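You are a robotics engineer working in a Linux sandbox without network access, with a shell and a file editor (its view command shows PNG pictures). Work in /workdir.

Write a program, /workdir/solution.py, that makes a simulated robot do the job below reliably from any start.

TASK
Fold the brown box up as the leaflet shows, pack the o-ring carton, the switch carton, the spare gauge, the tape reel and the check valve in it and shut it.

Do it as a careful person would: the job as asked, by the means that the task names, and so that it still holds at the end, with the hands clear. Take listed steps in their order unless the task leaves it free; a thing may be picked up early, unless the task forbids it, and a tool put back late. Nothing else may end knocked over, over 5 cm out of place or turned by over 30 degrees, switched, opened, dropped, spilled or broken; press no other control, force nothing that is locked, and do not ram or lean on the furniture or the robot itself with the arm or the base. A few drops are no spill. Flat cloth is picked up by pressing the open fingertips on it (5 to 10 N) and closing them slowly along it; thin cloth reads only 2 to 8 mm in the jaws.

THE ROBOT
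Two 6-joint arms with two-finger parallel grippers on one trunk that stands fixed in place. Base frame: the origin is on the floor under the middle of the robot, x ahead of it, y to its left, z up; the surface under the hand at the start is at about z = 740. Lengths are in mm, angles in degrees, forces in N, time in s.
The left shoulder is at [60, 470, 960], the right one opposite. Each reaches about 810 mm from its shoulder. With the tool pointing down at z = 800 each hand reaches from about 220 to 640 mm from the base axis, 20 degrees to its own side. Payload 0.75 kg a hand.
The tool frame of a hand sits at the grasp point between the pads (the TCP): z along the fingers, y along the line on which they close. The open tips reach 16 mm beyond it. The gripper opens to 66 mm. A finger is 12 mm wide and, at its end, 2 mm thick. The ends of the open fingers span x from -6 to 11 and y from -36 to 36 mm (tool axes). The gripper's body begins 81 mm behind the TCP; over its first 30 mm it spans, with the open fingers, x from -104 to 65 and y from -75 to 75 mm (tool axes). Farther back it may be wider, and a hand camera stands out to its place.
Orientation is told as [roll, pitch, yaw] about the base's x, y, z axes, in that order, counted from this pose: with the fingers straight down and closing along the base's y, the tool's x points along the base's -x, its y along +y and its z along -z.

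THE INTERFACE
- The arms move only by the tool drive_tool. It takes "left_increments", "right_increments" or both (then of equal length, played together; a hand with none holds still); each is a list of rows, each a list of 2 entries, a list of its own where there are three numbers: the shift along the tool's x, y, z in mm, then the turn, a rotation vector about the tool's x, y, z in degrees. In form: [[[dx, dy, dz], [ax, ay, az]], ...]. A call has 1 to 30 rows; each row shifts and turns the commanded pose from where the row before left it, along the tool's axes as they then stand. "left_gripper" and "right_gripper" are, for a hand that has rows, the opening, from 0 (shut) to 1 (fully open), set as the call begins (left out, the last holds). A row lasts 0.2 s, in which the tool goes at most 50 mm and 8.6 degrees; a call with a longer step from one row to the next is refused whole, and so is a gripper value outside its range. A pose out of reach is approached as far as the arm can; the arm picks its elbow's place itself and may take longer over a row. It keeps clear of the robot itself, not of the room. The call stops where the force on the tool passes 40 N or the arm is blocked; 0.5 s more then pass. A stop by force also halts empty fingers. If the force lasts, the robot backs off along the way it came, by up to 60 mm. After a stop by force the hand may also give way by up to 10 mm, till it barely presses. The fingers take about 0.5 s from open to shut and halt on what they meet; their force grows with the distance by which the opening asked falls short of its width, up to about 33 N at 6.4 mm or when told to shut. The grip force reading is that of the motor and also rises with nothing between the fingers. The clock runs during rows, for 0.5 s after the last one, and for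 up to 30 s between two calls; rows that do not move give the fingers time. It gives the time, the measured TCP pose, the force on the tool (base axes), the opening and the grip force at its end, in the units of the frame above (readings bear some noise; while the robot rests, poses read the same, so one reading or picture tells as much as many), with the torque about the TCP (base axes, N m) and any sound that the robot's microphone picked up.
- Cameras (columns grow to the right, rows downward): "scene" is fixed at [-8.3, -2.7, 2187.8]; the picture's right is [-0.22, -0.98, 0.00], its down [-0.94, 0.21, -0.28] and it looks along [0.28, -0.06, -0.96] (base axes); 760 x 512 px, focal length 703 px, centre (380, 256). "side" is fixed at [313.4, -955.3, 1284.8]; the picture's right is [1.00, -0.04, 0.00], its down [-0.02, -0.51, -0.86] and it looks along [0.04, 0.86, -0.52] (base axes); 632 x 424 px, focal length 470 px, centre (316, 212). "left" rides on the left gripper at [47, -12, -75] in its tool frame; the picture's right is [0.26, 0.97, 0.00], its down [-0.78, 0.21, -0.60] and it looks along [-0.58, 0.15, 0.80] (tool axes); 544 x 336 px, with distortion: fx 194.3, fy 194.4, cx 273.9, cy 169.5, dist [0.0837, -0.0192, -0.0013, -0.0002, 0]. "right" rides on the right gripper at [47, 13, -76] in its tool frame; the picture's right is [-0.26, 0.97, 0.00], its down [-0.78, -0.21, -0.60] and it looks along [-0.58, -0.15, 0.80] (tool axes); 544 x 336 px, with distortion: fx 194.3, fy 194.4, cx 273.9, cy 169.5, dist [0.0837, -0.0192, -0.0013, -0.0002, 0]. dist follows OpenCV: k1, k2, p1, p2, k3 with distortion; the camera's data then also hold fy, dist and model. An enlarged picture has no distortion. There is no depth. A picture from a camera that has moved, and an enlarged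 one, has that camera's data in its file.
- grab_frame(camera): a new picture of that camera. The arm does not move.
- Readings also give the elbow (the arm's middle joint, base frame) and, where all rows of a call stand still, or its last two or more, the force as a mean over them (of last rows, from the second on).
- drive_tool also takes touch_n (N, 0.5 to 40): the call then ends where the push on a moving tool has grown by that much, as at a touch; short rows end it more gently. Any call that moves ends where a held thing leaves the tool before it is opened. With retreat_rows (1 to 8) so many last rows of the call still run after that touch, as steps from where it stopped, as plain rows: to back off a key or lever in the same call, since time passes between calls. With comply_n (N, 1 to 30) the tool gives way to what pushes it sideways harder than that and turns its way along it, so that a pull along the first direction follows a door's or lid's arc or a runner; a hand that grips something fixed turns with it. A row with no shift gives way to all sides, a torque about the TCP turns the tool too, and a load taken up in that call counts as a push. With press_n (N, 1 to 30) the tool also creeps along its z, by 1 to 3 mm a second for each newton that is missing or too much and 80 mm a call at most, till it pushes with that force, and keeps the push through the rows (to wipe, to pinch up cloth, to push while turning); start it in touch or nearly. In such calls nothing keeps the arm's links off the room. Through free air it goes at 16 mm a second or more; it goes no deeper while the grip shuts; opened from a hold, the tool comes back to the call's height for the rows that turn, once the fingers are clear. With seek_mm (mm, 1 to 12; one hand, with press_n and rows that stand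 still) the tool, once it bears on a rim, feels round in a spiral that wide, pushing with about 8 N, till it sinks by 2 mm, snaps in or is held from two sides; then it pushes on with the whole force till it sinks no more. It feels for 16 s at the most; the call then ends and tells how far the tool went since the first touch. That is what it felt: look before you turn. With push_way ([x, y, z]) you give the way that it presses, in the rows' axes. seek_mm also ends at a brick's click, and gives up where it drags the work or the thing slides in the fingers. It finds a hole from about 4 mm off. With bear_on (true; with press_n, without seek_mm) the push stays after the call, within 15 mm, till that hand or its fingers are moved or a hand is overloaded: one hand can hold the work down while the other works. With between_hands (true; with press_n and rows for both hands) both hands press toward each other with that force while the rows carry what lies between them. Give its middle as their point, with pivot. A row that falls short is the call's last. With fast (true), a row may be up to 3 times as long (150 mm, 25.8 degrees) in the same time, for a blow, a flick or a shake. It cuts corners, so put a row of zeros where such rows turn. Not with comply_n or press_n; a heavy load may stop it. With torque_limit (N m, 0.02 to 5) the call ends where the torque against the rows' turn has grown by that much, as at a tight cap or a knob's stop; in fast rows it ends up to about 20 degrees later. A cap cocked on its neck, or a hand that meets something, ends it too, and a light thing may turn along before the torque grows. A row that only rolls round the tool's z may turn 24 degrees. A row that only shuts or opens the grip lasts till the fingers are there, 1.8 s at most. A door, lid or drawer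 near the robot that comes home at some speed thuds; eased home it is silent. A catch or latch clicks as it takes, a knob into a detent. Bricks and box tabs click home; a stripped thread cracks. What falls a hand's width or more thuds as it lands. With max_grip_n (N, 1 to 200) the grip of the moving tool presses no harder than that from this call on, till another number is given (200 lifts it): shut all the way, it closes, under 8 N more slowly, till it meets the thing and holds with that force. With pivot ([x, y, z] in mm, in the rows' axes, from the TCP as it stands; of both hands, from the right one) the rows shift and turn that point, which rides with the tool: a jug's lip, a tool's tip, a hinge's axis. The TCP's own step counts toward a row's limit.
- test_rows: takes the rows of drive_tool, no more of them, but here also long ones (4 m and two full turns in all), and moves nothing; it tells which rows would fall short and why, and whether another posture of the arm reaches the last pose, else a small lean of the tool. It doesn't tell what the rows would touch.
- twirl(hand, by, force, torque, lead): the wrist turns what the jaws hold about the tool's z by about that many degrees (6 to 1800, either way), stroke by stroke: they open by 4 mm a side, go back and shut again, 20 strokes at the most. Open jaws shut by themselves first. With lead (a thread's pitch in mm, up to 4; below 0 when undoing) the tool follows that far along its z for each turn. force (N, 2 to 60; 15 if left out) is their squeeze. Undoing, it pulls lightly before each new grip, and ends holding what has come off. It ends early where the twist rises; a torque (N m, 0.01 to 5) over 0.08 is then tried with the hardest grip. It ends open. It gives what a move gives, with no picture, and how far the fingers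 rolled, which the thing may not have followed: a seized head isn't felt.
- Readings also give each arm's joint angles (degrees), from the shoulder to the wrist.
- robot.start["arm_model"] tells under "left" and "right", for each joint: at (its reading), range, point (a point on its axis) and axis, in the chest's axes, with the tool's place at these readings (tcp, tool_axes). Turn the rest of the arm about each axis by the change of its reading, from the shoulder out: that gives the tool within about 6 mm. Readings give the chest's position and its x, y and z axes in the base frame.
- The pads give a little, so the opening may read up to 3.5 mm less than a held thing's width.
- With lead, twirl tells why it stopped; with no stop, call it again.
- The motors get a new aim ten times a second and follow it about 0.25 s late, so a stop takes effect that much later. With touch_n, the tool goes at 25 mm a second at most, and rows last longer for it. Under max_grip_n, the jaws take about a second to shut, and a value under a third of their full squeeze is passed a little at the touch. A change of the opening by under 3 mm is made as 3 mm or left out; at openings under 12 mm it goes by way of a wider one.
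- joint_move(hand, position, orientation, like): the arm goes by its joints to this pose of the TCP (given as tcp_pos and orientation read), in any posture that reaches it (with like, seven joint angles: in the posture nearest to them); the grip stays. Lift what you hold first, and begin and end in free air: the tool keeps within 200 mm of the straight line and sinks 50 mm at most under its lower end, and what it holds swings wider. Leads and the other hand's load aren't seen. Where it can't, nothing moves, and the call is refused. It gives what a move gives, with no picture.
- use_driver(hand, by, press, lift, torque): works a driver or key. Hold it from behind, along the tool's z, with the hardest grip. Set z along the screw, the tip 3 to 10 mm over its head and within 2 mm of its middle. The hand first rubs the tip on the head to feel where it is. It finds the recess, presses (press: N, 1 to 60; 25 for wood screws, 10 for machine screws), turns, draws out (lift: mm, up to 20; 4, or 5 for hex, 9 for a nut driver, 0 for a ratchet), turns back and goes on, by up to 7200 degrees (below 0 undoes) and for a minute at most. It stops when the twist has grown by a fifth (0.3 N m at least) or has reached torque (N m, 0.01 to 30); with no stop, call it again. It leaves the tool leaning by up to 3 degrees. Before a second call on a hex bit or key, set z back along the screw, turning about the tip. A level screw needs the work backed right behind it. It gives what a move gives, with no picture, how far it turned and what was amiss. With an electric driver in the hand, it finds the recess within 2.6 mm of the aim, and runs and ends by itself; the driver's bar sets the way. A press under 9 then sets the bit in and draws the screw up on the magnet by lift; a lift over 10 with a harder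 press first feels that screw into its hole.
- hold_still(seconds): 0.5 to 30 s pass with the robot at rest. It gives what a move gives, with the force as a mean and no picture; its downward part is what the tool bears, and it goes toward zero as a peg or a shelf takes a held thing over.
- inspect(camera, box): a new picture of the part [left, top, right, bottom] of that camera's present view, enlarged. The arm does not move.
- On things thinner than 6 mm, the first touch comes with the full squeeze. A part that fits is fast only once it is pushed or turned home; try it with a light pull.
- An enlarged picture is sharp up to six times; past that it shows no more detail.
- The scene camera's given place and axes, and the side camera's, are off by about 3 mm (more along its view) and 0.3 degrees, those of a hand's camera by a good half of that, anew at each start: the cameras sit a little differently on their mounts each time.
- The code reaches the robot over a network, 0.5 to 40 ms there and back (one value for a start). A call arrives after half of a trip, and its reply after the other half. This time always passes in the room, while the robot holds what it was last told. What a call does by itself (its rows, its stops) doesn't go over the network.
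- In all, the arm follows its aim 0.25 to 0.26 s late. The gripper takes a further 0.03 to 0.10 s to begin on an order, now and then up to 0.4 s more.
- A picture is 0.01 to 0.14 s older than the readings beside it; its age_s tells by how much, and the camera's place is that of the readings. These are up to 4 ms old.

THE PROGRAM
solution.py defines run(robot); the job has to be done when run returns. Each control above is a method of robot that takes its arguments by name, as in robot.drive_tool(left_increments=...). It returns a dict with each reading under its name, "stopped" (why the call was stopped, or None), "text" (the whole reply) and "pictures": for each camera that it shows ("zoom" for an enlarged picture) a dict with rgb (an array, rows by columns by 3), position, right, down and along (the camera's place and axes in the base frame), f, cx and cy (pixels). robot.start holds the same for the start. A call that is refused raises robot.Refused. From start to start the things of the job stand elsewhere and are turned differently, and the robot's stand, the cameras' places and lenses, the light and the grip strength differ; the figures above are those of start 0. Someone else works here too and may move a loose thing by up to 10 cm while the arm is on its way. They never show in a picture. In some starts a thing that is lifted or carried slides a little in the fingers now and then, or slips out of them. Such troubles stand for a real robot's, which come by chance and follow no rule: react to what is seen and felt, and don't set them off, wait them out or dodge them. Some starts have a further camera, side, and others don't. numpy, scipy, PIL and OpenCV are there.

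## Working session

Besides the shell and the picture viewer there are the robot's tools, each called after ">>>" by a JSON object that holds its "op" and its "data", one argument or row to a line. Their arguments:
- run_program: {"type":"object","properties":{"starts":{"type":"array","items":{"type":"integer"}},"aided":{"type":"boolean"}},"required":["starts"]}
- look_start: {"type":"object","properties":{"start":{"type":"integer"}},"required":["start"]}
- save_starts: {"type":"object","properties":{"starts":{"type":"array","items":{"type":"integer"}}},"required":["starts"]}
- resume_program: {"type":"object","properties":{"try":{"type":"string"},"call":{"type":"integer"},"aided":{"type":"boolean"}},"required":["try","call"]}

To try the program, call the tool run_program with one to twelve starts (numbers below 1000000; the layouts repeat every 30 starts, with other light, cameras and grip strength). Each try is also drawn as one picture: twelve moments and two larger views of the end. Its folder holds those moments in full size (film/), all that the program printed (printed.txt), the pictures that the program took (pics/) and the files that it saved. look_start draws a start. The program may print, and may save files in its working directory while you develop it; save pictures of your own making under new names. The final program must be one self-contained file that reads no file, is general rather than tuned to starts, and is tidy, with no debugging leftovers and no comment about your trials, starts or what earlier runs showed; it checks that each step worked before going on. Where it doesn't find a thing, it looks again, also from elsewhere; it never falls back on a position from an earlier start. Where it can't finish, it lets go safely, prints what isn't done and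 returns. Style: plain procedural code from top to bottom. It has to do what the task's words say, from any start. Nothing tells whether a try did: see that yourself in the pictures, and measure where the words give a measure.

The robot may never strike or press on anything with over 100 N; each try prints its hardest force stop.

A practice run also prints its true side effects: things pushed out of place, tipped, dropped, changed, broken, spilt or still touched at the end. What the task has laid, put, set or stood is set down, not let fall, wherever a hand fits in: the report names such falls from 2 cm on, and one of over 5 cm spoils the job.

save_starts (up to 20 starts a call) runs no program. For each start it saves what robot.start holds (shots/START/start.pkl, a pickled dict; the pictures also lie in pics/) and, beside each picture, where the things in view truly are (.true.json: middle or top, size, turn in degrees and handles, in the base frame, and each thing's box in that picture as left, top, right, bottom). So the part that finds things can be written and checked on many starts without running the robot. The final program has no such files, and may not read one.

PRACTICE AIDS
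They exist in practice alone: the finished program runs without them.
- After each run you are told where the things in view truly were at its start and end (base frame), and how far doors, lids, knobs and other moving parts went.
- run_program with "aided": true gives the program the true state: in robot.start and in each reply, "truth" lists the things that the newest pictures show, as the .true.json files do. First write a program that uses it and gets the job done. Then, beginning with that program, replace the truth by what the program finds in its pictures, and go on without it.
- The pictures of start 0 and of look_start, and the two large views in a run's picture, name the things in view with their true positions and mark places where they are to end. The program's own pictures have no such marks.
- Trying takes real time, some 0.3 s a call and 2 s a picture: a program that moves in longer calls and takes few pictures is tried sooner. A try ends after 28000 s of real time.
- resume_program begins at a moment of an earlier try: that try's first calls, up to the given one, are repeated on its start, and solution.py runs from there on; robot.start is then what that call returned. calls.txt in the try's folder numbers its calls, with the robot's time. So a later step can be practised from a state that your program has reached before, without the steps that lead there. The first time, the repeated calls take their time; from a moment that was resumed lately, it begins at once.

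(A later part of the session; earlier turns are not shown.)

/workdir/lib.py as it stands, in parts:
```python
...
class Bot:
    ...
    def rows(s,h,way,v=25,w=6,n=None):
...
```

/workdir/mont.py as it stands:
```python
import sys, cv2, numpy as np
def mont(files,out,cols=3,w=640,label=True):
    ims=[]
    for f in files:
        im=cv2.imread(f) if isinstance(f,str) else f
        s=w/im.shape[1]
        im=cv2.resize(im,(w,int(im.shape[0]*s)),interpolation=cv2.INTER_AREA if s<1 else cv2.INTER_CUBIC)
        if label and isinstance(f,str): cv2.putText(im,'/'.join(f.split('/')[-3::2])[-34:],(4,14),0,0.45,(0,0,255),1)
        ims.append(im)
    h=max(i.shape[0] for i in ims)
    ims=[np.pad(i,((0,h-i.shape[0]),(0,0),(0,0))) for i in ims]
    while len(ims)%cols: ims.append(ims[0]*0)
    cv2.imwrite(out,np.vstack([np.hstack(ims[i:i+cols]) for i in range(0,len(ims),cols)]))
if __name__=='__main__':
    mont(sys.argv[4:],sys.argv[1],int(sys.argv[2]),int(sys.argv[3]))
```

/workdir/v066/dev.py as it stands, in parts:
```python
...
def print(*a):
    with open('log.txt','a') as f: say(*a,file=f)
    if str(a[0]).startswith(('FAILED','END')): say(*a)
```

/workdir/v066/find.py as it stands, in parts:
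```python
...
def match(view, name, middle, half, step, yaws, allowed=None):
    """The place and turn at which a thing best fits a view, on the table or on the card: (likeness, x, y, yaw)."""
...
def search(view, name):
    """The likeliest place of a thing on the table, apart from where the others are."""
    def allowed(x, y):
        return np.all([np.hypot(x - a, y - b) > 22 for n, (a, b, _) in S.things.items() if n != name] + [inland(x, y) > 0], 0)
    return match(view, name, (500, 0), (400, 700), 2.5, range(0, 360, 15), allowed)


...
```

View /workdir/v/a.png

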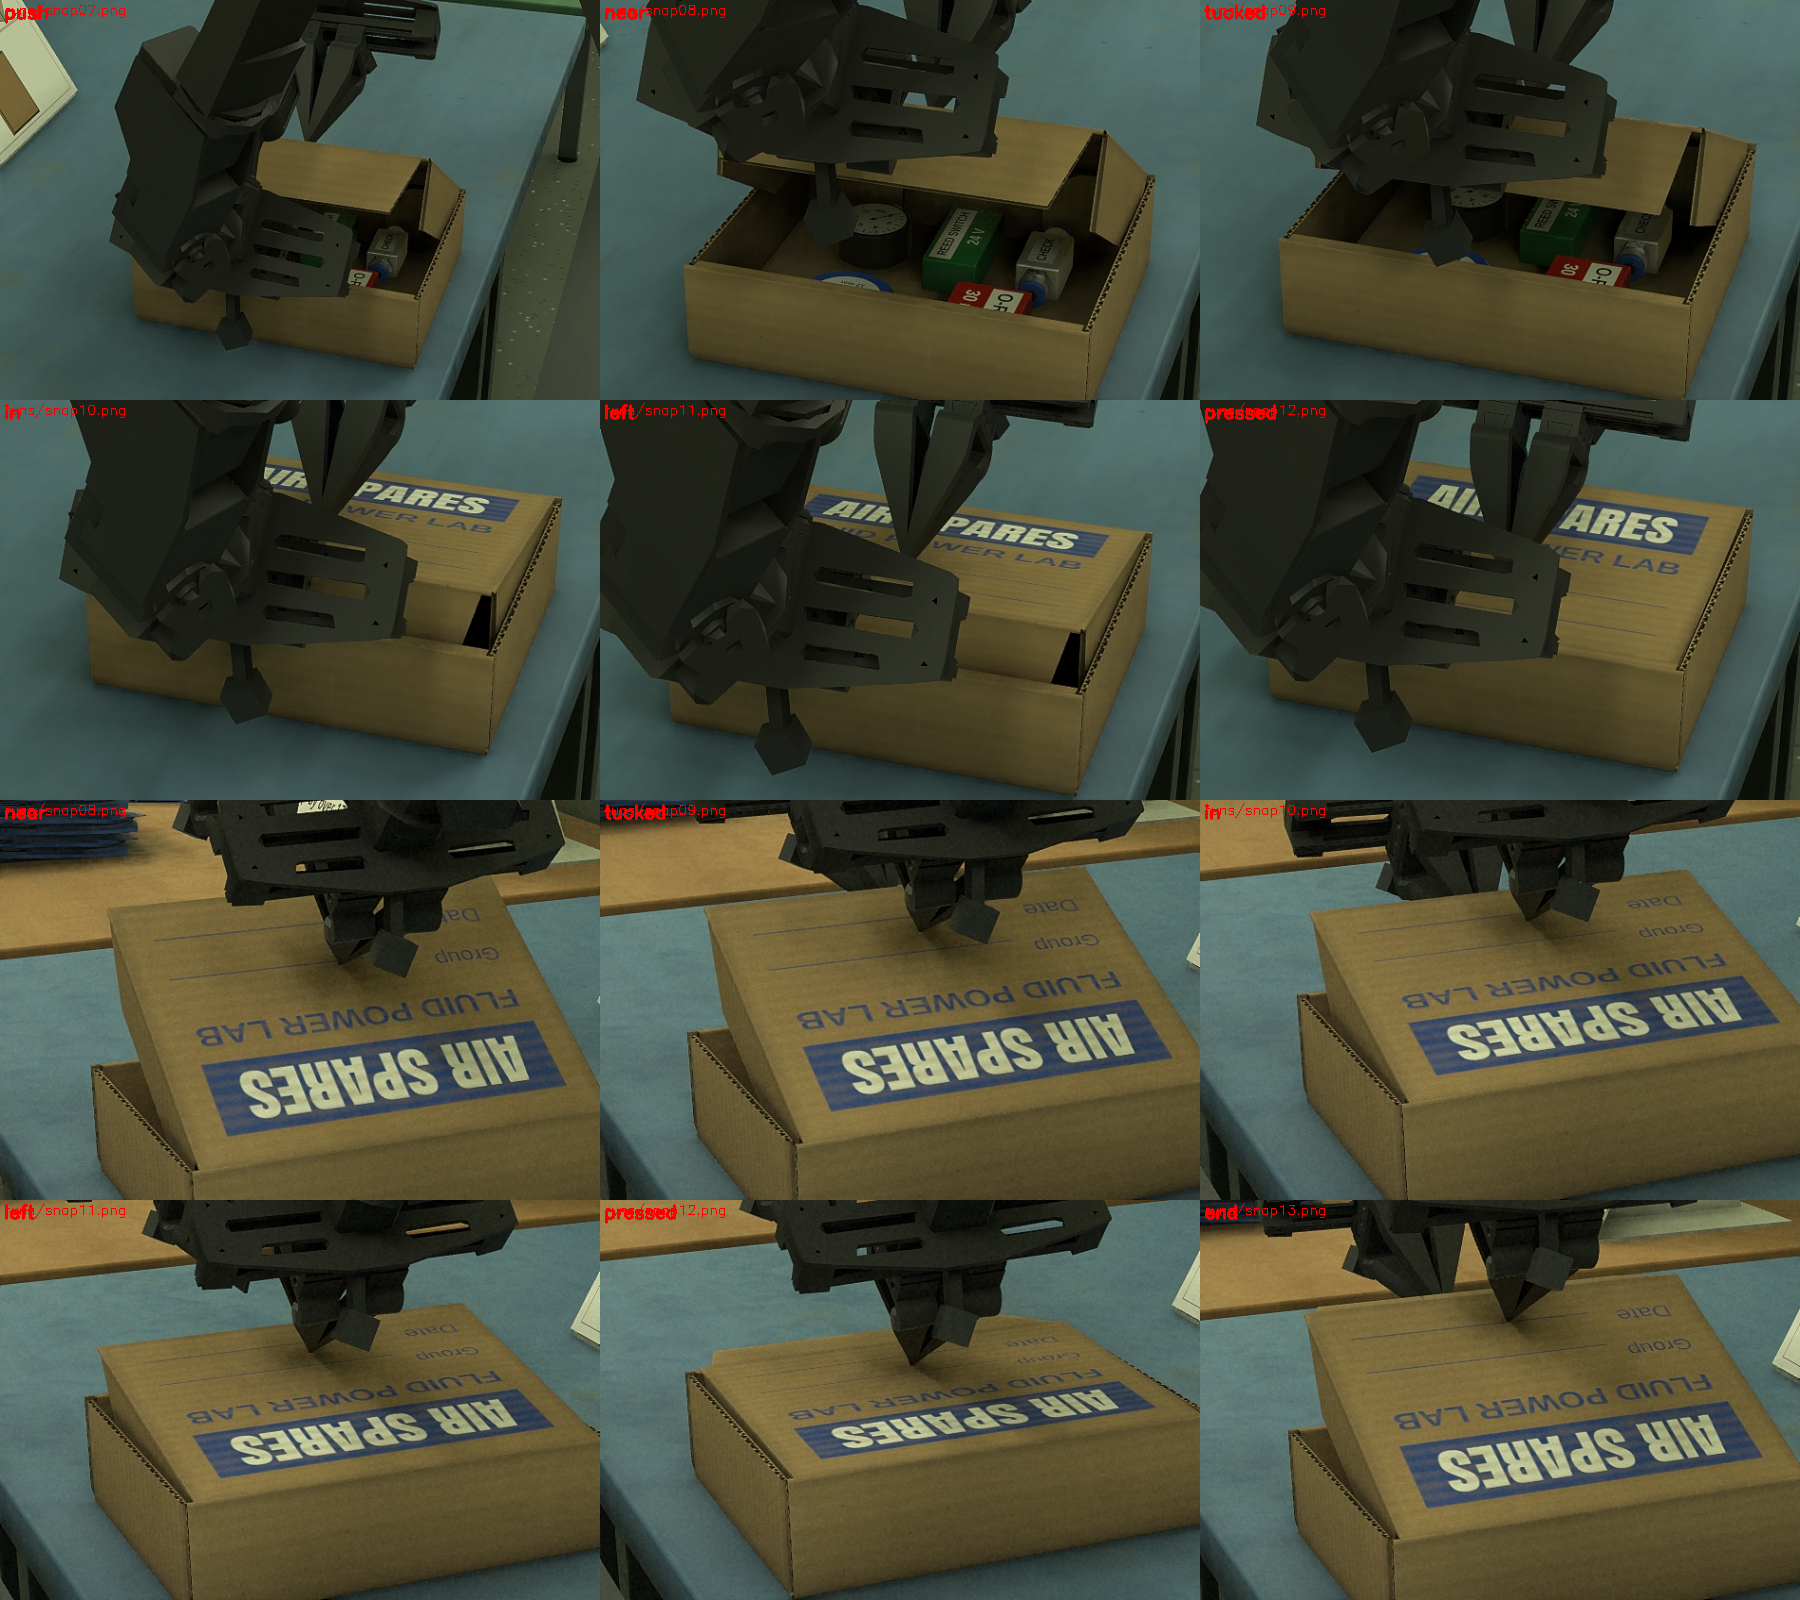

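```bash
cd /workdir; for s in 0 12; do echo "=== $s"; grep -A8 "^bend wing+" runs/066_start$s/log.txt | grep -v "cover\|close" | cut -c1-190 | head -16; done; echo; grep -h -A4 "^bend wing" runs/066_start{2,5,7,10,14,15,16,17}/log.txt | grep "^bend\|^press" | cut -c1-170 | head -40
```

```text
=== 0
bend wing+ 1.33 left [10, 35, -1] ('right', -60, 275, 40, 25, 0)
look72 l 67 [-0.  -0.1 -0.1 -0.1 -0.2 -0.1] err [11.3 -0.3  0.4] 
press -5.1 l d [18.3 16.4 -4.7] rot [ 1.6 -1.6  0.3] F [-2.5  6.9  6.9] w 66.0 0.1 | W+=72 box [401. 108. 742. 178.]
look73 s 212 [] err [12.1  0.1  0.3] W+=91(58)
look74 ss 313 [] err [11.6 -0.2  0.2] 
bend wing+ 1.31 left [10, 28, 1] ('right', -60, 275, 40, 45, -90)
look75 l 42 [-0.  -0.   0.  -0.1  0.1 -0.1] err [11.6 -0.4  0.2] 
press -5.7 l d [21.5 17.4 -4.8] rot [ 1.9 -2.   0.4] F [-1.7  5.6  5.9] w 66.0 0.0 | W+=79
look76 s 215 [] err [12.1 -0.2  0.3] W+=91(77)
look77 ss 274 [] err [11.6 -0.4  0.2] 
bend wing+ 1.31 left [10, 28, 1] ('right', -60, 275, 40, 45, -90)
look78 l 34 [ 0.  0.  0.  0. -0. -0.] err [11.6 -0.3  0.3] 
press -5.7 l d [21.3 16.8 -5.3] rot [ 1.7 -1.9  0.5] F [-2.9  7.9  7. ] w 66.0 0.1 |  box [401. 107. 742. 178.]
look79 s 213 [] err [11.9  0.6  0.3] W+=91(79)
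look80 ss 274 [] err [11.5  0.4  0.2] 
bend wing+ 1.31 left [10, 28, 1] ('right', -60, 275, 40, 45, -90)
=== 12
bend wing+ 1.38 left [10, 35, -1] ('right', -60, 275, 40, 35, 0)
look65 l 65 [-0.  -0.2 -0.1 -0.  -0.2  0. ] err [-0.4 -2.5  0.4] 
press -5.1 l d [19.1 14.9 -4.2] rot [ 1.5 -1.4  0.5] F [-2.4  6.   6.1] w 66.0 0.0 | W+=72 W-=90 box [ 401.   94.  742. -179.]
look66 s 189 [] err [-0.  -1.8  0.4] W+=91(58)
look67 ss 281 [] err [-0.4 -2.   0.4] 
bend wing+ 1.31 left [10, 35, 1] ('right', -60, 275, 40, 35, 0)
look68 l 44 [-0.  -0.   0.  -0.1  0.   0. ] err [-0.5 -2.3  0.4] 
press -5.6 l d [23.1 15.3 -4.3] rot [ 1.6 -1.7  0.6] F [-2.8  7.7  7.6] w 66.0 0.0 | W+=76
look69 s 179 [] err [-0.3 -1.7  0.3] W+=91(76)
look70 ss 272 [] err [-0.7 -1.9  0.3] 
bend wing+ 1.38 left [10, 35, -1] ('right', -60, 275, 40, 35, 0)
look71 l 54 [0.  0.  0.  0.1 0.  0. ] err [-0.7 -1.8  0.3] 
press -5.6 l d [21.8 16.5 -3.7] rot [ 1.6 -1.5  0.8] F [-2.8  6.9  7.7] w 66.0 0.0 |  box [ 401.   92.  742. -179.]
look72 s 179 [] err [-0.3 -1.5  0.2] W+=91(76)
look73 ss 256 [] err [-0.7 -1.6  0.2] 
bend wing+ 1.39 left [10, 35, -1] ('right', -60, 275, 40, 35, 0)

bend wing- 0.99 right [20, 7, -1] ('left', 60, 155, 20, 35, -90)
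press -4.8 r d [-5.7 -0.4 -5.8] rot [-0.7  1.   0.7] F [0.7 0.8 1.5] w 66.0 0.1 | W-=14 box [433.  80. 742. 176.]
bend wing- 1.16 right [-10, 7, -1] ('left', 60, 155, 20, 35, -90)
press -5.3 r d [-2.7  0.2 -1.2] rot [-0.5  0.2  0.4] F [2.  1.2 5.5] w 65.8 0.6 | W-=172 box [417.  77. 742. 176.]
bend wing+ 1.34 left [10, 35, -1] ('right', -60, 275, 40, 25, 0)
press -5.1 l d [11.7  8.6  1.3] rot [ 1.3 -1.2 -0.4] F [-4.8  7.9 10.4] w 66.0 1.9 | W+=172 box [416. 108. 742. 178.]
press -8.3 l d [11.6  8.   1.4] rot [ 1.2 -1.5 -0.3] F [-1.   0.8 14.9] w 65.8 0.4 | 
bend wing+ 1.23 left [-20, -7, 1] ('right', -60, 155, -20, 25, 90)
press -5.2 l d [-4.1  0.1 -0.8] rot [ 0.3  0.6 -0.3] F [-0.7  0.7  7.4] w 65.8 0.0 | W+=172 box [ 393. -115.  742.    0.]
bend wing- 1.35 right [-10, -28, 1] ('left', 60, 275, -40, 35, 0)
press -5.2 r d [ 8.9 -7.5  1.5] rot [-1.4 -1.5  0.4] F [ -5.8 -10.4  11.2] w 65.9 0.1 | W-=172 W+=92 box [ 394. -115.  742.    0.]
press -8.8 r d [ 8.9 -7.6  1.6] rot [-1.4 -1.5  0.5] F [-2.6 -2.9 15.5] w 65.9 0.0 | 
bend wing+ 1.25 left [-20, -7, 1] ('right', -60, 155, -40, 25, -90)
press -4.8 l d [-3.6 -0.5 -0.9] rot [ 0.1  0.8 -0. ] F [-1.4  1.   9.7] w 65.3 0.0 | W+=172 box [ 417. -105.  742.    3.]
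bend wing- 1.32 right [-10, -35, 1] ('left', 60, 275, -40, 25, 0)
press -5.1 r d [11.  -7.7  0.3] rot [-0.7 -1.6  0.1] F [-4.7 -7.2 10.4] w 66.0 1.3 | W-=172 W+=91 box [ 418. -105.  742.    3.]
bend wing- 1.08 right [20, 7, -1] ('left', 60, 155, 20, 35, -90)
press -4.5 r d [-6.7  0.4 -5.5] rot [-0.6  1.1  0.3] F [0.  0.7 1.5] w 66.0 0.1 | W-=12 box [428. 107. 742. 177.]
bend wing- 1.23 right [20, 7, -1] ('left', 60, 155, 20, 35, -90)
press -5.2 r d [-3.8 -0.2 -1.9] rot [-0.4  0.9  0. ] F [-0.1  0.5  4.9] w 66.0 0.0 | W-=171 box [413. 102. 742. 177.]
bend wing+ 1.28 left [10, 35, -1] ('right', -60, 275, 40, 25, 0)
press -5.1 l d [19.3 15.  -5.1] rot [ 1.8 -1.6  0.2] F [-2.8  6.6  4.8] w 66.0 0.1 | W-=90 W+=71 box [414. 103. 742. 177.]
bend wing+ 1.27 left [10, 35, -1] ('right', -60, 275, 40, 25, 0)
press -5.6 l d [20.8 16.2 -4.5] rot [ 1.7 -1.7  0.3] F [-3.2  7.7  7.1] w 66.0 0.0 | W+=75
bend wing+ 1.27 left [10, 35, -1] ('right', -60, 275, 40, 25, 0)
press -5.6 l d [13.6  9.5  0.8] rot [ 1.2 -1.6 -0. ] F [-6.3 10.7 12.6] w 66.0 0.0 | W+=172
bend wing- 1.38 right [20, 7, 1] ('left', 60, 155, 40, 25, 90)
press -5.3 r d [-5.7  2.1 -1.8] rot [-0.4  0.6  0.6] F [-1.5  0.6  9.5] w 65.1 0.0 | W-=172 box [401. 111. 742. 178.]
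bend wing+ 1.29 left [10, 35, -1] ('right', -60, 275, 40, 25, 0)
press -5.1 l d [9.8 6.2 0.7] rot [ 0.8 -1.6 -0.4] F [-4.8  7.5  9.7] w 65.9 0.9 | W+=172 W-=91
bend wing- 1.23 right [20, 7, -1] ('left', 60, 155, 40, 25, 90)
press -4.8 r d [-4.7  1.9 -0.9] rot [-0.3  0.5  0.4] F [-0.5 -0.1  8.6] w 65.5 0.1 | W-=172 box [406. 113. 742. 177.]
bend wing+ 1.29 left [10, 35, -1] ('right', -60, 275, 40, 25, 0)
press -5.1 l d [8.6 6.8 3. ] rot [ 1.  -1.3 -0.5] F [-7.2 11.8 14.4] w 66.0 0.1 | BE+=95 W+=172 W-=92 box [407. 114. 742. 176.]
press -12.1 l d [8.5 6.8 3.1] rot [ 1.1 -1.6 -0.8] F [-2.3  2.5 20.5] w 66.0 0.0 | 
bend wing- 1.07 right [20, 7, -1] ('left', 60, 155, 20, 35, -90)
press -4.8 r d [-4.7  1.6 -0.2] rot [-0.4  0.9  0.1] F [-0.4 -0.8  8.6] w 65.4 0.0 | W-=172 box [436.  97. 742. 175.]
bend wing+ 1.4 left [10, 35, -1] ('right', -60, 275, 40, 25, 0)
press -5.1 l d [11.6  8.4  1.3] rot [ 1.3 -1.6 -0.2] F [-6.4 10.2 11.1] w 66.0 0.7 | W+=172 W-=92 box [437.  97. 742. 175.]
press -8.3 l d [11.7  8.3  1.4] rot [ 1.3 -1.9 -0.3] F [ 0.9 -1.5 14.6] w 66.0 0.6 | 
```

```bash
cd /workdir; echo == 8; sed -n '/done locking/,$p' runs/066_start8/log.txt | cut -c1-170 | head -34; echo == 6; sed -n '/done turning/,$p' runs/066_start6/log.txt | grep -v "cover\|close\|^look"| cut -c1-170 | head -40
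```

```text
== 8
#### done locking the front wall t=1165 real 1893 front=90 BE+=94 rim=84 FE+=90 inner=95 FE-=90 S+=90 S-=90 BE-=94
== saved s3 at call 520
things ta [550 420  -6][-6 -1] o- [473 497 324][-7 -3] sp [ 520 -500   -4][-6  1] sw [ 430 -440    5][-5 -2] ch [ 704 -229  176][-10  -1]
drag [409.5  90.  180. ] {'left': ('left', 0, -60, 40, 15, -90), 'right': ('right', 0, 265, -40, 15, -90)}
   lack [ 0.8 -6.1  0. ] [ 6.4 -7.2  0. ] S+=90 box [418. 108. 742. 178.]
   lack [-1.  -5.3  0. ] [ 5.6 -6.4  0. ]  box [419. 107. 741. 178.]
   lack [-3.6 -2.7  0. ] [ 0.8 -1.2  0. ]  box [422. 105. 741. 178.]
look48 s 313 [] err [-6.1 -1.3  0.1] rim=90(84) inner=90(95)
   cover 1.00
pinch wing+ 0.0 right [10, 0, 1]
   close 0.00 0.19
look49 r 51 [-0.  -0.  -0.1  0.3 -0.1  0. ] err [-6.6 -1.3 -0.1] rim=90(84) inner=90(95)
shut r d [-4.7 -1.4 -0.3] rot [-0.6  0.4  0.3] F [-0.5  0.1 20. ] w 45.0 9.7 |  box [417. 105. 742. 178.]
    r2 ph0.7 th4.4 w0.5 P22 [ 1.3  1.9 -3.2] [-12.  -4.  24.]
    r6 ph4.1 th7.6 w0.5 P22 [ 1.9  0.7 -2.6] [-11.  -2.  23.]
    r10 ph8.5 th12.0 w0.1 P22 [ 1.5  0.1 -1.5] [-12.  -0.  23.]
    r15 ph13.1 th16.7 w-0.2 P22 [ 1.9  0.3 -0.9] [-11.   1.  24.]
    r20 ph18.6 th22.4 w-0.2 P22 [ 1.4  0.8 -0.9] [-14.   1.  28.]
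    r25 ph23.7 th27.4 w-0.5 P22 [ 1.3  0.5 -0.8] [-13.   1.  30.]
    r31 ph30.2 th33.8 w-1.1 P22 [ 0.8  0.2 -0.1] [-14.   3.  34.]
    r37 ph37.6 th40.7 w-2.0 P20 [-0.6 -0.8  0.7] [-13.   2.  33.]
    r44 ph44.6 th47.6 w-2.3 P19 [-0.6 -1.2  0.8] [-12.  -0.  31.]
eased r d [1.  3.7 5.6] rot [ 0.4 -1.1  0.8] F [ 0.3  1.1 -1.4] w 46.8 0.2 | W+=21 lid=-3 back=-1 box [450. 102. 746. 173.]
PINCHED wing+ 18(21) r d [-2.  -0.3 -1. ] rot [-0.4  0.1  0.2] F [ 2.9  2.8 -2.4] w 65.7 0.1 | flap=1 box [ 395.  112.  840. -178.]
look50 s 0 [] err [-139.6  702.7   78.9] rim=90(84) inner=90(95)
   cover -1.00
look51 s 21 [] err [239.3 846.7  92.3] rim=90(84) inner=90(95)
   cover 0.29
Traceback (most recent call last):
  File "<string>", line 164, in raise_lid_edges
  File "<string>", line 99, in start_panel
  File "<string>", line 170, in look_over
<run_path>.Trouble: the box is not to be seen

== 6
#### done turning the ears in t=1121 real 1770 S+=88 BE+=96 FE+=95 BE-=95 FE-=94 S-=88
== saved s2 at call 492
pinch inner 0.51 left [0, -4, -1]
shut l d [-0.1  5.7  1.5] rot [0.6 0.5 0.9] F [-2.4  3.3 23.8] w 51.4 9.9 | BE+=95 box [ 409.   15.  742. -179.]
    r2 ph0.5 th2.9 w-0.1 P22 [-1.3 -1.2 -3.4] [-2. 10. 23.]
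    r6 ph4.4 th6.6 w-0.3 P22 [-1.5 -1.  -2. ] [-2. 11. 24.]
    r10 ph8.1 th9.7 w-0.4 P22 [-1.8 -0.3 -1.3] [ 1.  9. 24.]
    r15 ph13.2 th12.7 w-0.5 P22 [-1.7 -0.8 -0.9] [ 2. 10. 25.]
    r20 ph18.8 th17.0 w-0.7 P22 [-1.1 -1.1 -0.8] [ 1. 14. 29.]
    r25 ph23.7 th21.8 w-0.9 P22 [-1.3 -0.5 -0.6] [ 3. 14. 30.]
    r31 ph30.1 th28.4 w-1.2 P22 [-0.9 -0.2 -0.1] [ 1. 14. 32.]
    r37 ph37.1 th37.4 w-2.2 P21 [0.  0.4 0.8] [ 1. 14. 33.]
    r44 ph45.0 th45.8 w-2.8 P20 [0.9 1.7 1.3] [ 0. 13. 31.]
eased l d [ 4.3 -1.1  5.3] rot [-1.3 -1.   0.7] F [ 1.6 -3.5 -1.4] w 45.8 0.0 | inner=20 box [406.  -9. 742. 179.]
PINCHED inner 11(17) l d [-1.1  0.5  0.2] rot [ 0.1 -0.1  0.4] F [ 2.6 -2.3 -1.7] w 65.8 0.0 | inner=17 rim=-1 box [404.  -8. 742. 180.]
roll 0.87 left [0, 0, 1] ('right', 0, 60, 40, 35, 0)
open l d [3.1 0.7 0.8] rot [ 0.  -0.   0.4] F [-1.7  4.4  1.5] w 40.0 0.0 | inner=39 rim=10 front=52 box [404.  -9. 741. 179.]
3 l d [ 0.1 -4.6  4.8] rot [-0.3 -0.3 -0.3] F [-2.2  3.1  5.9] w 40.7 1.9 | inner=36 rim=9 front=91
3.6 l d [ 0.7 -3.5  5.2] rot [-0.2 -0.8 -1. ] F [-3.9  3.7  8.8] w 32.0 2.1 | inner=53 rim=15
4 l d [ 0.8 -2.2  4. ] rot [ 0.3 -1.  -1.1] F [-3.2  1.8  7.3] w 36.0 2.5 | inner=73 rim=17
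5 l d [ 5.  -2.2  5.3] rot [-0.5 -0.6  0.2] F [-2.2  2.6  3.9] w 39.2 0.9 | inner=112 rim=14 box [404. -10. 741. 179.]
6 l d [ 4.6 -3.2  6.8] rot [-0.5 -1.   0.1] F [-2.1  1.5  3.9] w 31.1 0.6 | FE+=90 inner=132 front=90 FE-=90
low l d [-0.9 -4.3  0.8] rot [-0.2 -0.3 -0.2] F [ 0.9 -2.3  2.6] w 39.5 1.0 | inner=135 rim=11 box [404.  -9. 741. 179.]
holder r d [-0.2 -0.   1.7] rot [-1.  -1.8  2.4] F [0.4 1.1 3. ] w 0.8 0.1 | 
shut l d [ 0.2  2.9 -2.1] rot [ 0.5  0.1 -0. ] F [ 2.6 -3.2 -2.3] w 8.7 26.0 | inner=124 rim=54 front=91 S-=90 box [404.  -6. 741. 179.]
holder r d [ 0.2 -0.2  1.6] rot [-1.  -1.8  2.3] F [0.4 0.3 3.7] w 0.8 0.1 | 
eased l d [ 0.2  2.5 -1.8] rot [0.4 0.1 0.1] F [ 2.  -2.6 -2.6] w 10.0 6.8 | inner=122 rim=56 box [404.  -6. 742. 179.]
drawn l d [ 1.   3.  -3.3] rot [ 0.3  0.1 -0. ] F [0.2 0.4 7.7] w 10.1 4.5 | rim=57 box [404.  -6. 741. 179.]
drawn l d [-0.3  3.2 -4.8] rot [0.6 0.7 0.1] F [-2.1  2.2 14.3] w 9.7 3.7 | inner=120
freed l d [ 0.6 -1.8 -0.1] rot [-0.1  0.2 -0.1] F [ 0.2 -2.1 -3.3] w 24.1 1.4 | rim=45 box [405.  -7. 742. 179.]
rim l d [-0.2  0.7 -2.6] rot [-0.1 -0.4 -0.4] F [ 0.6 -0.2 22.7] w 0.0 20.4 | inner=89 rim=33 front=49 box [405.  -6. 741. 179.]
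roll 0.86 left [0, 0, 1] ('right', 0, 60, 40, 35, 0)
again l d [ 5.7  2.5 15.2] rot [-0.9 -0.5  0.1] F [-11.6  16.9  22.2] w 36.2 0.1 | S+=90 inner=74 rim=48 front=48 box [406.  -8. 741. 178.]
again l d [ 9.6  5.7 14.8] rot [-1.  -0.4  0.5] F [-12.8  16.7  22.4] w 32.6 0.1 | FE+=91 inner=72 rim=50 FE-=91 box [408.  -9. 741. 178.]
again l d [11.9  8.6 15.1] rot [-1.  -0.3  0.8] F [-12.5  20.   23. ] w 32.8 0.1 |  box [409. -10. 741. 177.]
again l d [14.  10.1 16. ] rot [-1.2 -0.4  1. ] F [-10.   17.4  23.5] w 29.1 0.1 | FE+=97 inner=71 front=51 FE-=97 box [409. -11. 741. 177.]
again l d [16.2  9.9 17.3] rot [-1.4 -0.5  1.3] F [-10.   16.6  23. ] w 29.1 0.1 | FE+=105 front=52 FE-=105
3.6 l d [16.6  9.1 18.9] rot [-0.9 -1.1  0.9] F [-9.7 14.9 28.2] w 32.6 0.0 | FE+=88 inner=70 rim=52 front=49 FE-=88
4 l d [16.4  9.3 21.5] rot [-1.1 -1.4  0.4] F [-11.6  16.   30.7] w 32.6 0.0 | 
  !! stopped in row 3 (left hand): the force on the tool passed its limit at 40 N (the readings are from after the stop); the commanded pose is now the measured one
```

```bash
cd /workdir; cat > t22.py <<'E'
import glob,re,sys,numpy as np,collections
run=sys.argv[1]; rows=[]
for f in sorted(glob.glob(f'runs/{run}_*/log.txt')):
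    box=None; cur=None; yaw=0
    for l in open(f):
        if l.startswith('pinch ') and 'stopped' not in l: cur=dict(st=f.split('_start')[1].split('/')[0],name=l.split()[1],hand=l.split()[3],way=l.split('[')[1].strip(' ]\n'),th=[],w=[],ph=[])
        if 'pinch was stopped' in l and cur: cur['stop']=l.strip()[18:60]; cur['end']=('','',''); rows.append(cur); cur=None
        m=re.search(r'box \[(.*?)\]',l); old=box
        if m: box=np.array([float(x) for x in m[1].split()])
        if cur is None: continue
        if l.startswith('shut'): cur['w0']=float(re.search(r' w (\S+)',l)[1]); cur['b0']=box; cur['yaw']=box[3] if box is not None else 0
        m=re.match(r'\s+r\d+ ph(\S+) th(\S+) w(\S+)',l)
        if m: cur['ph'].append(float(m[1])); cur['th'].append(float(m[2])); cur['w'].append(float(m[3]))
        if l.startswith('eased'): cur['shot']=np.linalg.norm((box-cur['b0'])[:2]) if cur.get('b0') is not None else -1
        m=re.match(r'PINCHED \S+ (\d+)\((-?\d+)\)',l)
        if m: cur['end']=(m[1],m[2],box[2]); rows.append(cur); cur=None
agg=collections.defaultdict(list)
for r in rows:
    far='' if r['name'][-1] not in '+-' else 'near' if (r['name'][-1]=='+')==(abs(r.get('yaw',180))>90) else 'far'
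    agg[r['name'].rstrip('+-')+' '+far].append(r)
for k,v in agg.items():
    print('==',k,len(v))
    print('  '+' | '.join('%s: w0 %.0f n%d top%.0f e%s(%s) sh%.0f%s'%(r['st'],r.get('w0',0),len(r['th']),max(r['th']+[0]),r['end'][0],r['end'][1],r.get('shot',-1),' STOP'+r['stop'] if 'stop' in r else '') for r in v))
E
python3 t22.py 066
```

```text
== side near 28
  0: w0 56 n2 top7 e() sh-1 STOP stopped in row 2 (left hand): the force o | 0: w0 57 n4 top11 e0(0) sh14 | 0: w0 56 n9 top46 e18(15) sh18 | 10: w0 57 n4 top12 e0(0) sh12 | 10: w0 57 n6 top21 e3(4) sh14 | 10: w0 54 n2 top12 e() sh-1 STOP stopped in row 1 (left hand): the force o | 10: w0 54 n9 top53 e18(25) sh23 | 12: w0 57 n2 top8 e() sh-1 STOP stopped in row 1 (left hand): the force o | 12: w0 58 n9 top47 e18(16) sh16 | 12: w0 54 n9 top68 e18(42) sh16 | 14: w0 57 n5 top16 e0(3) sh18 | 14: w0 56 n9 top51 e18(24) sh21 | 15: w0 56 n9 top47 e18(16) sh15 | 15: w0 55 n9 top65 e18(32) sh20 | 16: w0 56 n3 top8 e0(0) sh7 | 16: w0 55 n2 top8 e() sh-1 STOP stopped in row 1 (left hand): the force o | 16: w0 55 n5 top16 e0(2) sh16 | 16: w0 56 n9 top48 e18(16) sh18 | 17: w0 59 n9 top49 e18(18) sh13 | 2: w0 55 n4 top11 e0(0) sh13 | 2: w0 54 n2 top8 e() sh-1 STOP stopped in row 1 (left hand): the force o | 2: w0 57 n5 top17 e0(2) sh12 | 2: w0 59 n9 top50 e18(18) sh19 | 5: w0 59 n9 top49 e18(16) sh20 | 6: w0 57 n9 top40 e13(17) sh16 | 7: w0 53 n9 top47 e18(15) sh18 | 8: w0 56 n5 top15 e0(3) sh18 | 8: w0 56 n9 top49 e18(21) sh24
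== side far 30
  0: w0 59 n3 top8 e0(0) sh7 | 0: w0 58 n4 top12 e0(0) sh7 | 0: w0 59 n3 top7 e0(0) sh7 | 0: w0 56 n5 top16 e0(0) sh10 | 0: w0 58 n4 top12 e0(0) sh9 | 0: w0 56 n5 top17 e0(4) sh14 | 0: w0 58 n9 top50 e17(17) sh21 | 10: w0 54 n6 top22 e4(5) sh13 | 10: w0 56 n9 top52 e18(24) sh17 | 12: w0 54 n6 top22 e4(5) sh15 | 12: w0 50 n9 top51 e18(21) sh20 | 14: w0 58 n4 top12 e0(0) sh9 | 14: w0 58 n3 top7 e0(1) sh8 | 14: w0 52 n9 top46 e18(17) sh14 | 15: w0 57 n3 top6 e0(0) sh16 | 15: w0 54 n6 top22 e4(5) sh15 | 15: w0 51 n9 top53 e18(24) sh20 | 16: w0 56 n9 top46 e17(14) sh14 | 17: w0 50 n9 top46 e18(14) sh19 | 2: w0 56 n4 top10 e0(0) sh13 | 2: w0 50 n5 top12 e1(0) sh16 | 2: w0 54 n6 top22 e4(5) sh17 | 2: w0 55 n9 top52 e17(24) sh15 | 5: w0 51 n9 top39 e14(13) sh15 | 6: w0 57 n3 top7 e0(0) sh10 | 6: w0 59 n7 top23 e6(6) sh15 | 6: w0 53 n9 top53 e18(22) sh23 | 7: w0 59 n6 top22 e4(5) sh12 | 7: w0 55 n9 top52 e18(24) sh16 | 8: w0 58 n9 top45 e17(14) sh16
== inner  26
  0: w0 51 n9 top46 e11(16) sh26 | 10: w0 54 n9 top33 e11(14) sh21 | 12: w0 47 n9 top45 e11(15) sh29 | 14: w0 55 n9 top33 e11(14) sh17 | 15: w0 52 n9 top47 e11(18) sh28 | 16: w0 54 n9 top46 e11(15) sh23 | 17: w0 45 n9 top38 e11(11) sh20 | 2: w0 49 n9 top45 e11(15) sh24 | 5: w0 51 n9 top47 e11(16) sh21 | 6: w0 51 n9 top46 e11(17) sh24 | 6: w0 0 n0 top0 e() sh-1 STOP the box is not where it was seen | 6: w0 0 n0 top0 e() sh-1 STOP the box is not where it was seen | 6: w0 0 n0 top0 e() sh-1 STOP the box is not where it was seen | 6: w0 0 n0 top0 e() sh-1 STOP the box is not where it was seen | 6: w0 0 n0 top0 e() sh-1 STOP the box is not where it was seen | 6: w0 0 n0 top0 e() sh-1 STOP the box is not where it was seen | 6: w0 0 n0 top0 e() sh-1 STOP the box is not where it was seen | 6: w0 0 n0 top0 e() sh-1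 STOP the box is not where it was seen | 6: w0 0 n0 top0 e() sh-1 STOP the box is not where it was seen | 6: w0 0 n0 top0 e() sh-1 STOP the box is not where it was seen | 6: w0 0 n0 top0 e() sh-1 STOP the box is not where it was seen | 6: w0 0 n0 top0 e() sh-1 STOP the box is not where it was seen | 6: w0 0 n0 top0 e() sh-1 STOP the box is not where it was seen | 6: w0 0 n0 top0 e() sh-1 STOP the box is not where it was seen | 7: w0 54 n9 top45 e11(17) sh23 | 8: w0 52 n9 top46 e11(19) sh25
== wing near 11
  0: w0 48 n9 top48 e18(16) sh20 | 10: w0 45 n9 top47 e18(15) sh21 | 12: w0 48 n9 top48 e18(17) sh14 | 14: w0 47 n9 top49 e18(16) sh20 | 15: w0 46 n9 top48 e18(16) sh22 | 16: w0 50 n9 top48 e18(16) sh19 | 17: w0 49 n9 top49 e18(17) sh20 | 2: w0 43 n9 top47 e18(15) sh20 | 5: w0 47 n9 top49 e18(17) sh15 | 7: w0 48 n9 top49 e18(17) sh15 | 8: w0 45 n9 top48 e18(21) sh33
== wing far 12
  0: w0 47 n9 top39 e13(16) sh9 | 10: w0 48 n8 top34 e10(11) sh8 | 10: w0 50 n9 top60 e17(33) sh21 | 12: w0 49 n9 top46 e17(18) sh18 | 14: w0 52 n9 top47 e18(17) sh6 | 15: w0 50 n9 top34 e14(13) sh12 | 16: w0 48 n9 top39 e14(12) sh7 | 17: w0 48 n9 top47 e18(18) sh10 | 2: w0 45 n9 top34 e13(13) sh5 | 2: w0 45 n9 top64 e18(34) sh23 | 5: w0 48 n9 top46 e17(16) sh12 | 7: w0 49 n9 top39 e14(11) sh14
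== flap  8
  10: w0 48 n9 top47 e18(20) sh15 | 14: w0 50 n9 top53 e18(24) sh18 | 15: w0 49 n9 top50 e18(22) sh17 | 16: w0 49 n9 top49 e18(22) sh18 | 17: w0 47 n9 top49 e18(17) sh18 | 2: w0 50 n9 top48 e18(23) sh17 | 5: w0 51 n9 top53 e18(22) sh19 | 7: w0 45 n9 top47 e18(16) sh17
```

```bash
cd /workdir; ls runs | grep 065; grep -h -B8 -A3 "^LAB.*'ok': 1" runs/065_start*/log.txt | cut -c1-150 | head -50; for s in 7 16; do grep -A6 "^pinch inner" runs/063_start$s/log.txt | head -9 | cut -c1-170; done
```

```text
065_start0
065_start12
065_start14
065_start15
065_start16
065_start17
065_start3
065_start5
065_start6
065_start7
065_start8
065_start9
   close 0.00 0.14
    shut ph-2.8 th0.1 w53.7 g9.1 a0.8 ov1.2 sl0.1 tw-0.5 tip(0.9,3.5) F[-2  3 20] box12.2
    r2 ph-0.3 th2.3 w51.0 g9.6 a-1.9 ov0.9 sl0.7 tw2.2 tip(-10.2,3.0) F[-10   1  19] box-0.9
    r9 ph4.4 th6.9 w48.9 g12.2 a-3.8 ov1.1 sl1.3 tw3.2 tip(-21.4,3.4) F[-7  1 21] box-13.9
    r17 ph10.5 th12.9 w48.6 g12.7 a-4.0 ov1.4 sl2.1 tw3.8 tip(-27.1,4.2) F[-10   0  22] box-19.9
    r26 ph18.2 th20.4 w48.6 g12.4 a-4.0 ov1.8 sl3.6 tw3.7 tip(-27.5,4.6) F[-11   0  25] box-19.9
    r35 ph26.0 th28.1 w48.6 g12.1 a-4.0 ov2.3 sl4.5 tw3.4 tip(-28.2,5.4) F[-11  -1  28] box-19.9
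    r44 ph34.9 th36.4 w48.6 g11.9 a-4.2 ov2.5 sl4.2 tw2.7 tip(-28.7,5.6) F[-9 -1 28] box-19.9
LAB side+ near {'P': 22, 'G': 14, 'H': 4, 'loop': 0, 'way': ['left', 0, 0, -1], 'th0': 0.1, 'es': [-0.1], 'e': 0.1, 'w0': -6.2, 'ok': 1, 'w': -4.3, 't
look15 s 387 [] err [10.7  0.4  0.5] S-=0(10)
   cover 0.99
--
   close 0.00 0.00
    shut ph-3.0 th0.4 w47.4 g9.3 a2.9 ov1.3 sl-0.2 tw-0.5 tip(-0.7,3.1) F[ 0  0 18] box1.7
    r2 ph1.2 th4.8 w47.1 g9.7 a2.7 ov1.3 sl0.2 tw2.2 tip(-8.4,3.2) F[-2 -9 21] box-6.2
    r9 ph6.8 th10.9 w46.9 g12.3 a2.7 ov1.4 sl0.3 tw2.2 tip(-13.2,3.1) F[ -1 -11  22] box-10.2
    r17 ph15.1 th19.8 w46.5 g13.2 a2.6 ov1.5 sl0.4 tw1.7 tip(-18.8,3.5) F[  1 -10  24] box-16.2
    r26 ph23.9 th29.4 w45.9 g12.9 a2.4 ov1.9 sl0.6 tw1.6 tip(-19.0,4.0) F[  0 -13  30] box-16.2
    r35 ph34.2 th39.7 w44.7 g11.4 a1.5 ov2.2 sl-0.1 tw0.4 tip(-18.8,3.9) F[  2 -13  36] box-17.2
    r44 ph44.7 th48.5 w42.4 g12.7 a-1.3 ov2.8 sl-1.2 tw-1.2 tip(-16.6,4.5) F[  1 -11  30] box-17.2
LAB flap far {'P': 22, 'G': 14, 'H': 4, 'loop': 1, 'way': ['right', 0, 0, -1], 'th0': 0.4, 'es': [0.2], 'e': 0.4, 'w0': -4.1, 'ok': 1, 'w': -2.1, 'top
look17 s 376 [] err [-0.1 -1.   0.6] S+=0(5) W+=0(18)
   cover 0.99
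--
   close 0.00 0.02
    shut ph-2.6 th0.1 w54.2 g9.8 a1.3 ov1.1 sl0.9 tw0.8 tip(1.8,2.7) F[ 2 -3 17] box3.1
    r2 ph2.6 th5.4 w52.3 g8.9 a-0.5 ov1.1 sl0.6 tw-0.1 tip(-2.5,2.8) F[ 9 -5 13] box-1.9
    r9 ph8.0 th10.3 w49.8 g15.2 a-2.9 ov1.1 sl0.3 tw-1.0 tip(-4.1,3.3) F[ 8 -2 14] box-3.9
    r17 ph15.1 th17.3 w49.6 g15.2 a-3.0 ov1.4 sl0.5 tw-2.6 tip(-6.7,4.0) F[ 7 -2 15] box-4.9
    r26 ph23.9 th25.9 w49.6 g15.7 a-2.9 ov1.7 sl0.6 tw-4.3 tip(-7.6,4.3) F[ 7 -1 16] box-2.9
    r35 ph32.6 th34.2 w49.4 g16.1 a-3.2 ov1.9 sl1.1 tw-5.3 tip(-7.8,4.7) F[ 1  1 18] box-0.9
    r44 ph41.6 th43.0 w49.4 g15.5 a-3.3 ov2.4 sl1.0 tw-5.8 tip(-8.3,4.9) F[-3  6 19] box0.2
LAB side- far {'P': 22, 'G': 18, 'H': 0, 'loop': 0, 'way': ['left', -70, 0, 1], 'th0': 0.1, 'es': [0.6, -0.0], 'e': 0.2, 'w0': -5.7, 'ok': 1, 'w': -3.
look07 s 450 [] err [-0.4  1.   0.2] 
   cover 1.00
look08 l 208 [-0.  -0.1 -0.2  0.4  0.2 -0.3] err [-1.2  1.6  0.2] 
   close 0.00 0.00
    shut ph-3.0 th0.1 w55.6 g8.9 a2.7 ov1.5 sl0.1 tw0.0 tip(0.0,2.8) F[ 0 -1 19] box3.0
    r2 ph1.6 th5.0 w55.4 g9.7 a2.6 ov1.5 sl0.6 tw0.7 tip(-0.2,3.2) F[-7  4 23] box3.0
    r9 ph7.2 th10.7 w54.8 g11.0 a2.2 ov1.5 sl0.8 tw2.0 tip(-2.1,3.3) F[-10   3  24] box1.3
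    r17 ph14.9 th18.9 w54.4 g11.6 a2.1 ov1.7 sl1.5 tw2.6 tip(-3.0,3.8) F[-11   3  29] box0.4
    r26 ph23.5 th28.0 w54.0 g12.4 a2.0 ov2.0 sl1.8 tw2.5 tip(-3.2,4.3) F[-13   2  31] box-0.6
    r35 ph33.2 th38.0 w53.1 g11.4 a1.4 ov2.4 sl1.0 tw1.7 tip(-4.5,4.6) F[-14   3  34] box-1.7
    r44 ph44.5 th47.6 w50.2 g12.4 a-2.2 ov3.3 sl-0.8 tw-0.5 tip(-1.9,5.4) F[-12   0  32] box-1.8
LAB side+ near {'P': 22, 'G': 14, 'H': 0, 'loop': 1, 'way': ['left', 0, 0, -1], 'th0': 0.1, 'es': [-0.2], 'e': -0.1, 'w0': -4.3, 'ok': 1, 'w': -2.7, '
look09 s 425 [] err [-0.8  0.6 -0.3] 
   cover 1.00
things ta [460 420  -7][0 0] o- [335 381  82][1 0] sp [ 394 -490   26][0 1] sw [ 490 -440    4][3 1] ch [ 642 -394  296][-1  2]
--
   close 0.00 0.01
pinch inner 0.38 right [0, 4, 1]
look45 r 62 [ 0. -0. -0.  0.  0. -0.] err [-2.6 -4.9 -0.3] 
   close 0.00 0.00
pressed r d [-0.9 -1.1  0.5] rot [-0.4  0.6  0.2] F [-0.9 -2.6 18.4] w 65.0 0.0 | BE-=94
shut 17 r d [-1.3  0.4  0.2] rot [-0.2  0.7 -0.4] F [-1.7 -2.2 19.6] w 55.7 11.1 |  box [412.  -8. 742.   0.]
rolled 20 G12 r d [-1.1 -1.3  0.3] rot [ 3.1  2.  -3.8] F [-3.8 -9.4 23.4] w 52.1 11.1 | inner=40 rim=9 box [413.  -6. 742.   0.]
  !! heard: thud
--
pinch inner 0.24 right [0, 0, 1]
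pinch inner 0.45 left [0, -4, -1]
look48 l 62 [ 0.  -0.   0.  -0.   0.1 -0.1] err [-4.2  1.6  0.4] 
   close 0.00 0.00
pressed l d [ 0.1  1.8 -0.5] rot [0.4 0.4 0.2] F [-0.6  2.7 17.6] w 64.2 0.0 | BE+=95
shut 20 l d [-0.2  3.2 -0.8] rot [0.2 0.9 0.8] F [-0.4  2.7 20.2] w 57.0 9.0 |  box [ 414.   10.  741. -180.]
rolled 20 G15 l d [-0.2  1.2 -1.6] rot [-3.6  2.1  4.1] F [-2.5  8.9 22.2] w 51.8 12.9 | rim=8 inner=41 box [ 416.    5.  742. -179.]
look49 s 0 [] err [-167.2 -507.4  -99.6] inner=11(16)
--
pinch inner 1.25 left [0, 0, 1]
```

```bash
cd /workdir; ls runs/066_start8/pics | tail -8; python3 - <<'E'
import cv2,glob
a=cv2.imread('runs/066_start8/snap01.png'); f=sorted(glob.glob('runs/066_start8/film/*'))
print(f[-4:])
E
python3 mont.py v/a.png 2 900 $(ls runs/066_start8/film/* | tail -2)
```

```text
614_zoom.json
614_zoom.png
615_scene.json
615_scene.png
616_zoom.json
616_zoom.png
617_zoom.json
617_zoom.png
['runs/066_start8/film/08_764s.png', 'runs/066_start8/film/09_931s.png', 'runs/066_start8/film/10_1154s.png', 'runs/066_start8/film/11_1248s.png']
```

View /workdir/v/a.png

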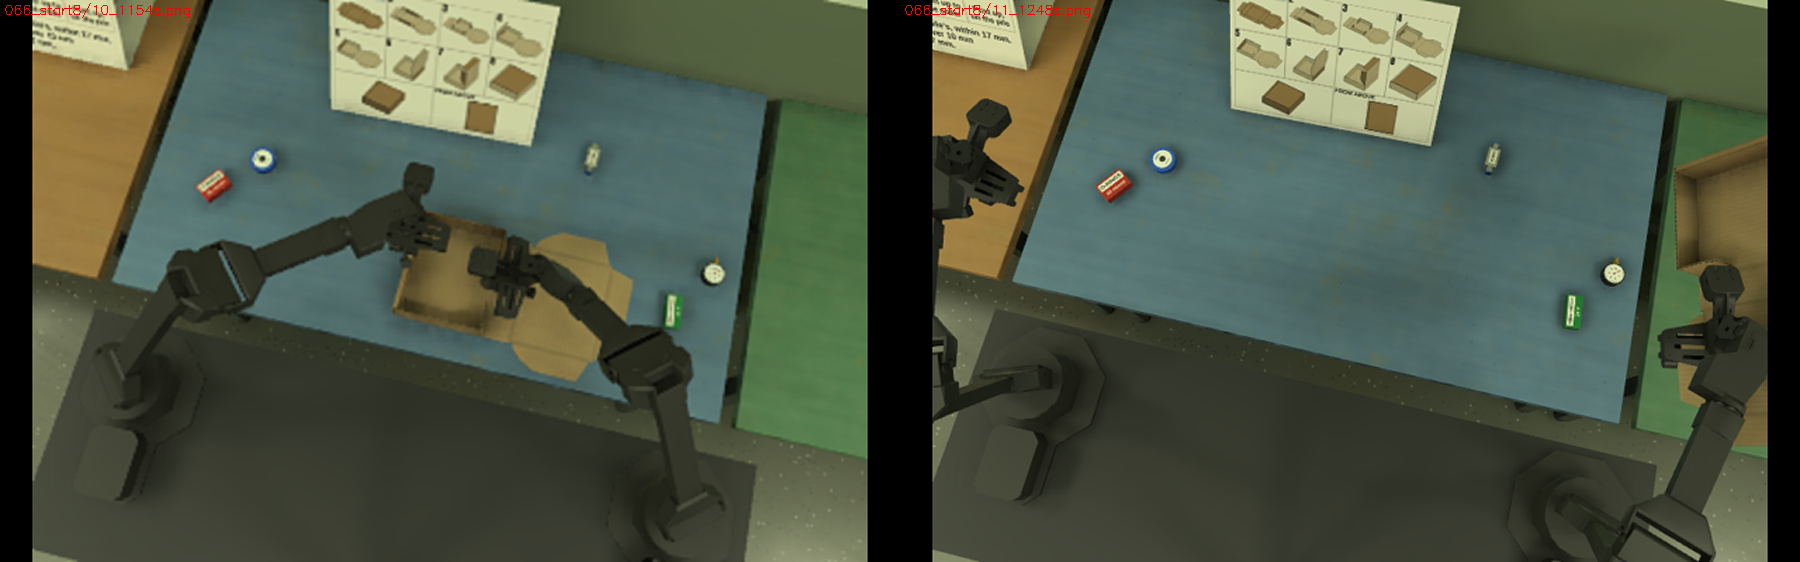

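```bash
cd /workdir; python3 - <<'E'
import cv2
a=cv2.imread('runs/066_start8/film.png'); print(a.shape); h=a.shape[0]
cv2.imwrite('v/a.png',a[int(h*.55):])
E
ls runs/066_start8/film runs/063_start16/film | head -40; ls runs/066_start8/pics | tail -14
```

```text
(1000, 1280, 3)
runs/063_start16/film:
00_0s.png
01_847s.png
02_2665s.png
03_3924s.png
04_4633s.png
05_5562s.png
06_5912s.png
07_6286s.png
08_6639s.png
09_7013s.png
10_7563s.png
11_7724s.png

runs/066_start8/film:
00_0s.png
01_47s.png
02_93s.png
03_143s.png
04_204s.png
05_315s.png
06_493s.png
07_612s.png
08_764s.png
09_931s.png
10_1154s.png
11_1248s.png
574_scene.json
574_scene.png
590_zoom.json
590_zoom.png
593_right.json
593_right.png
614_zoom.json
614_zoom.png
615_scene.json
615_scene.png
616_zoom.json
616_zoom.png
617_zoom.json
617_zoom.png
```

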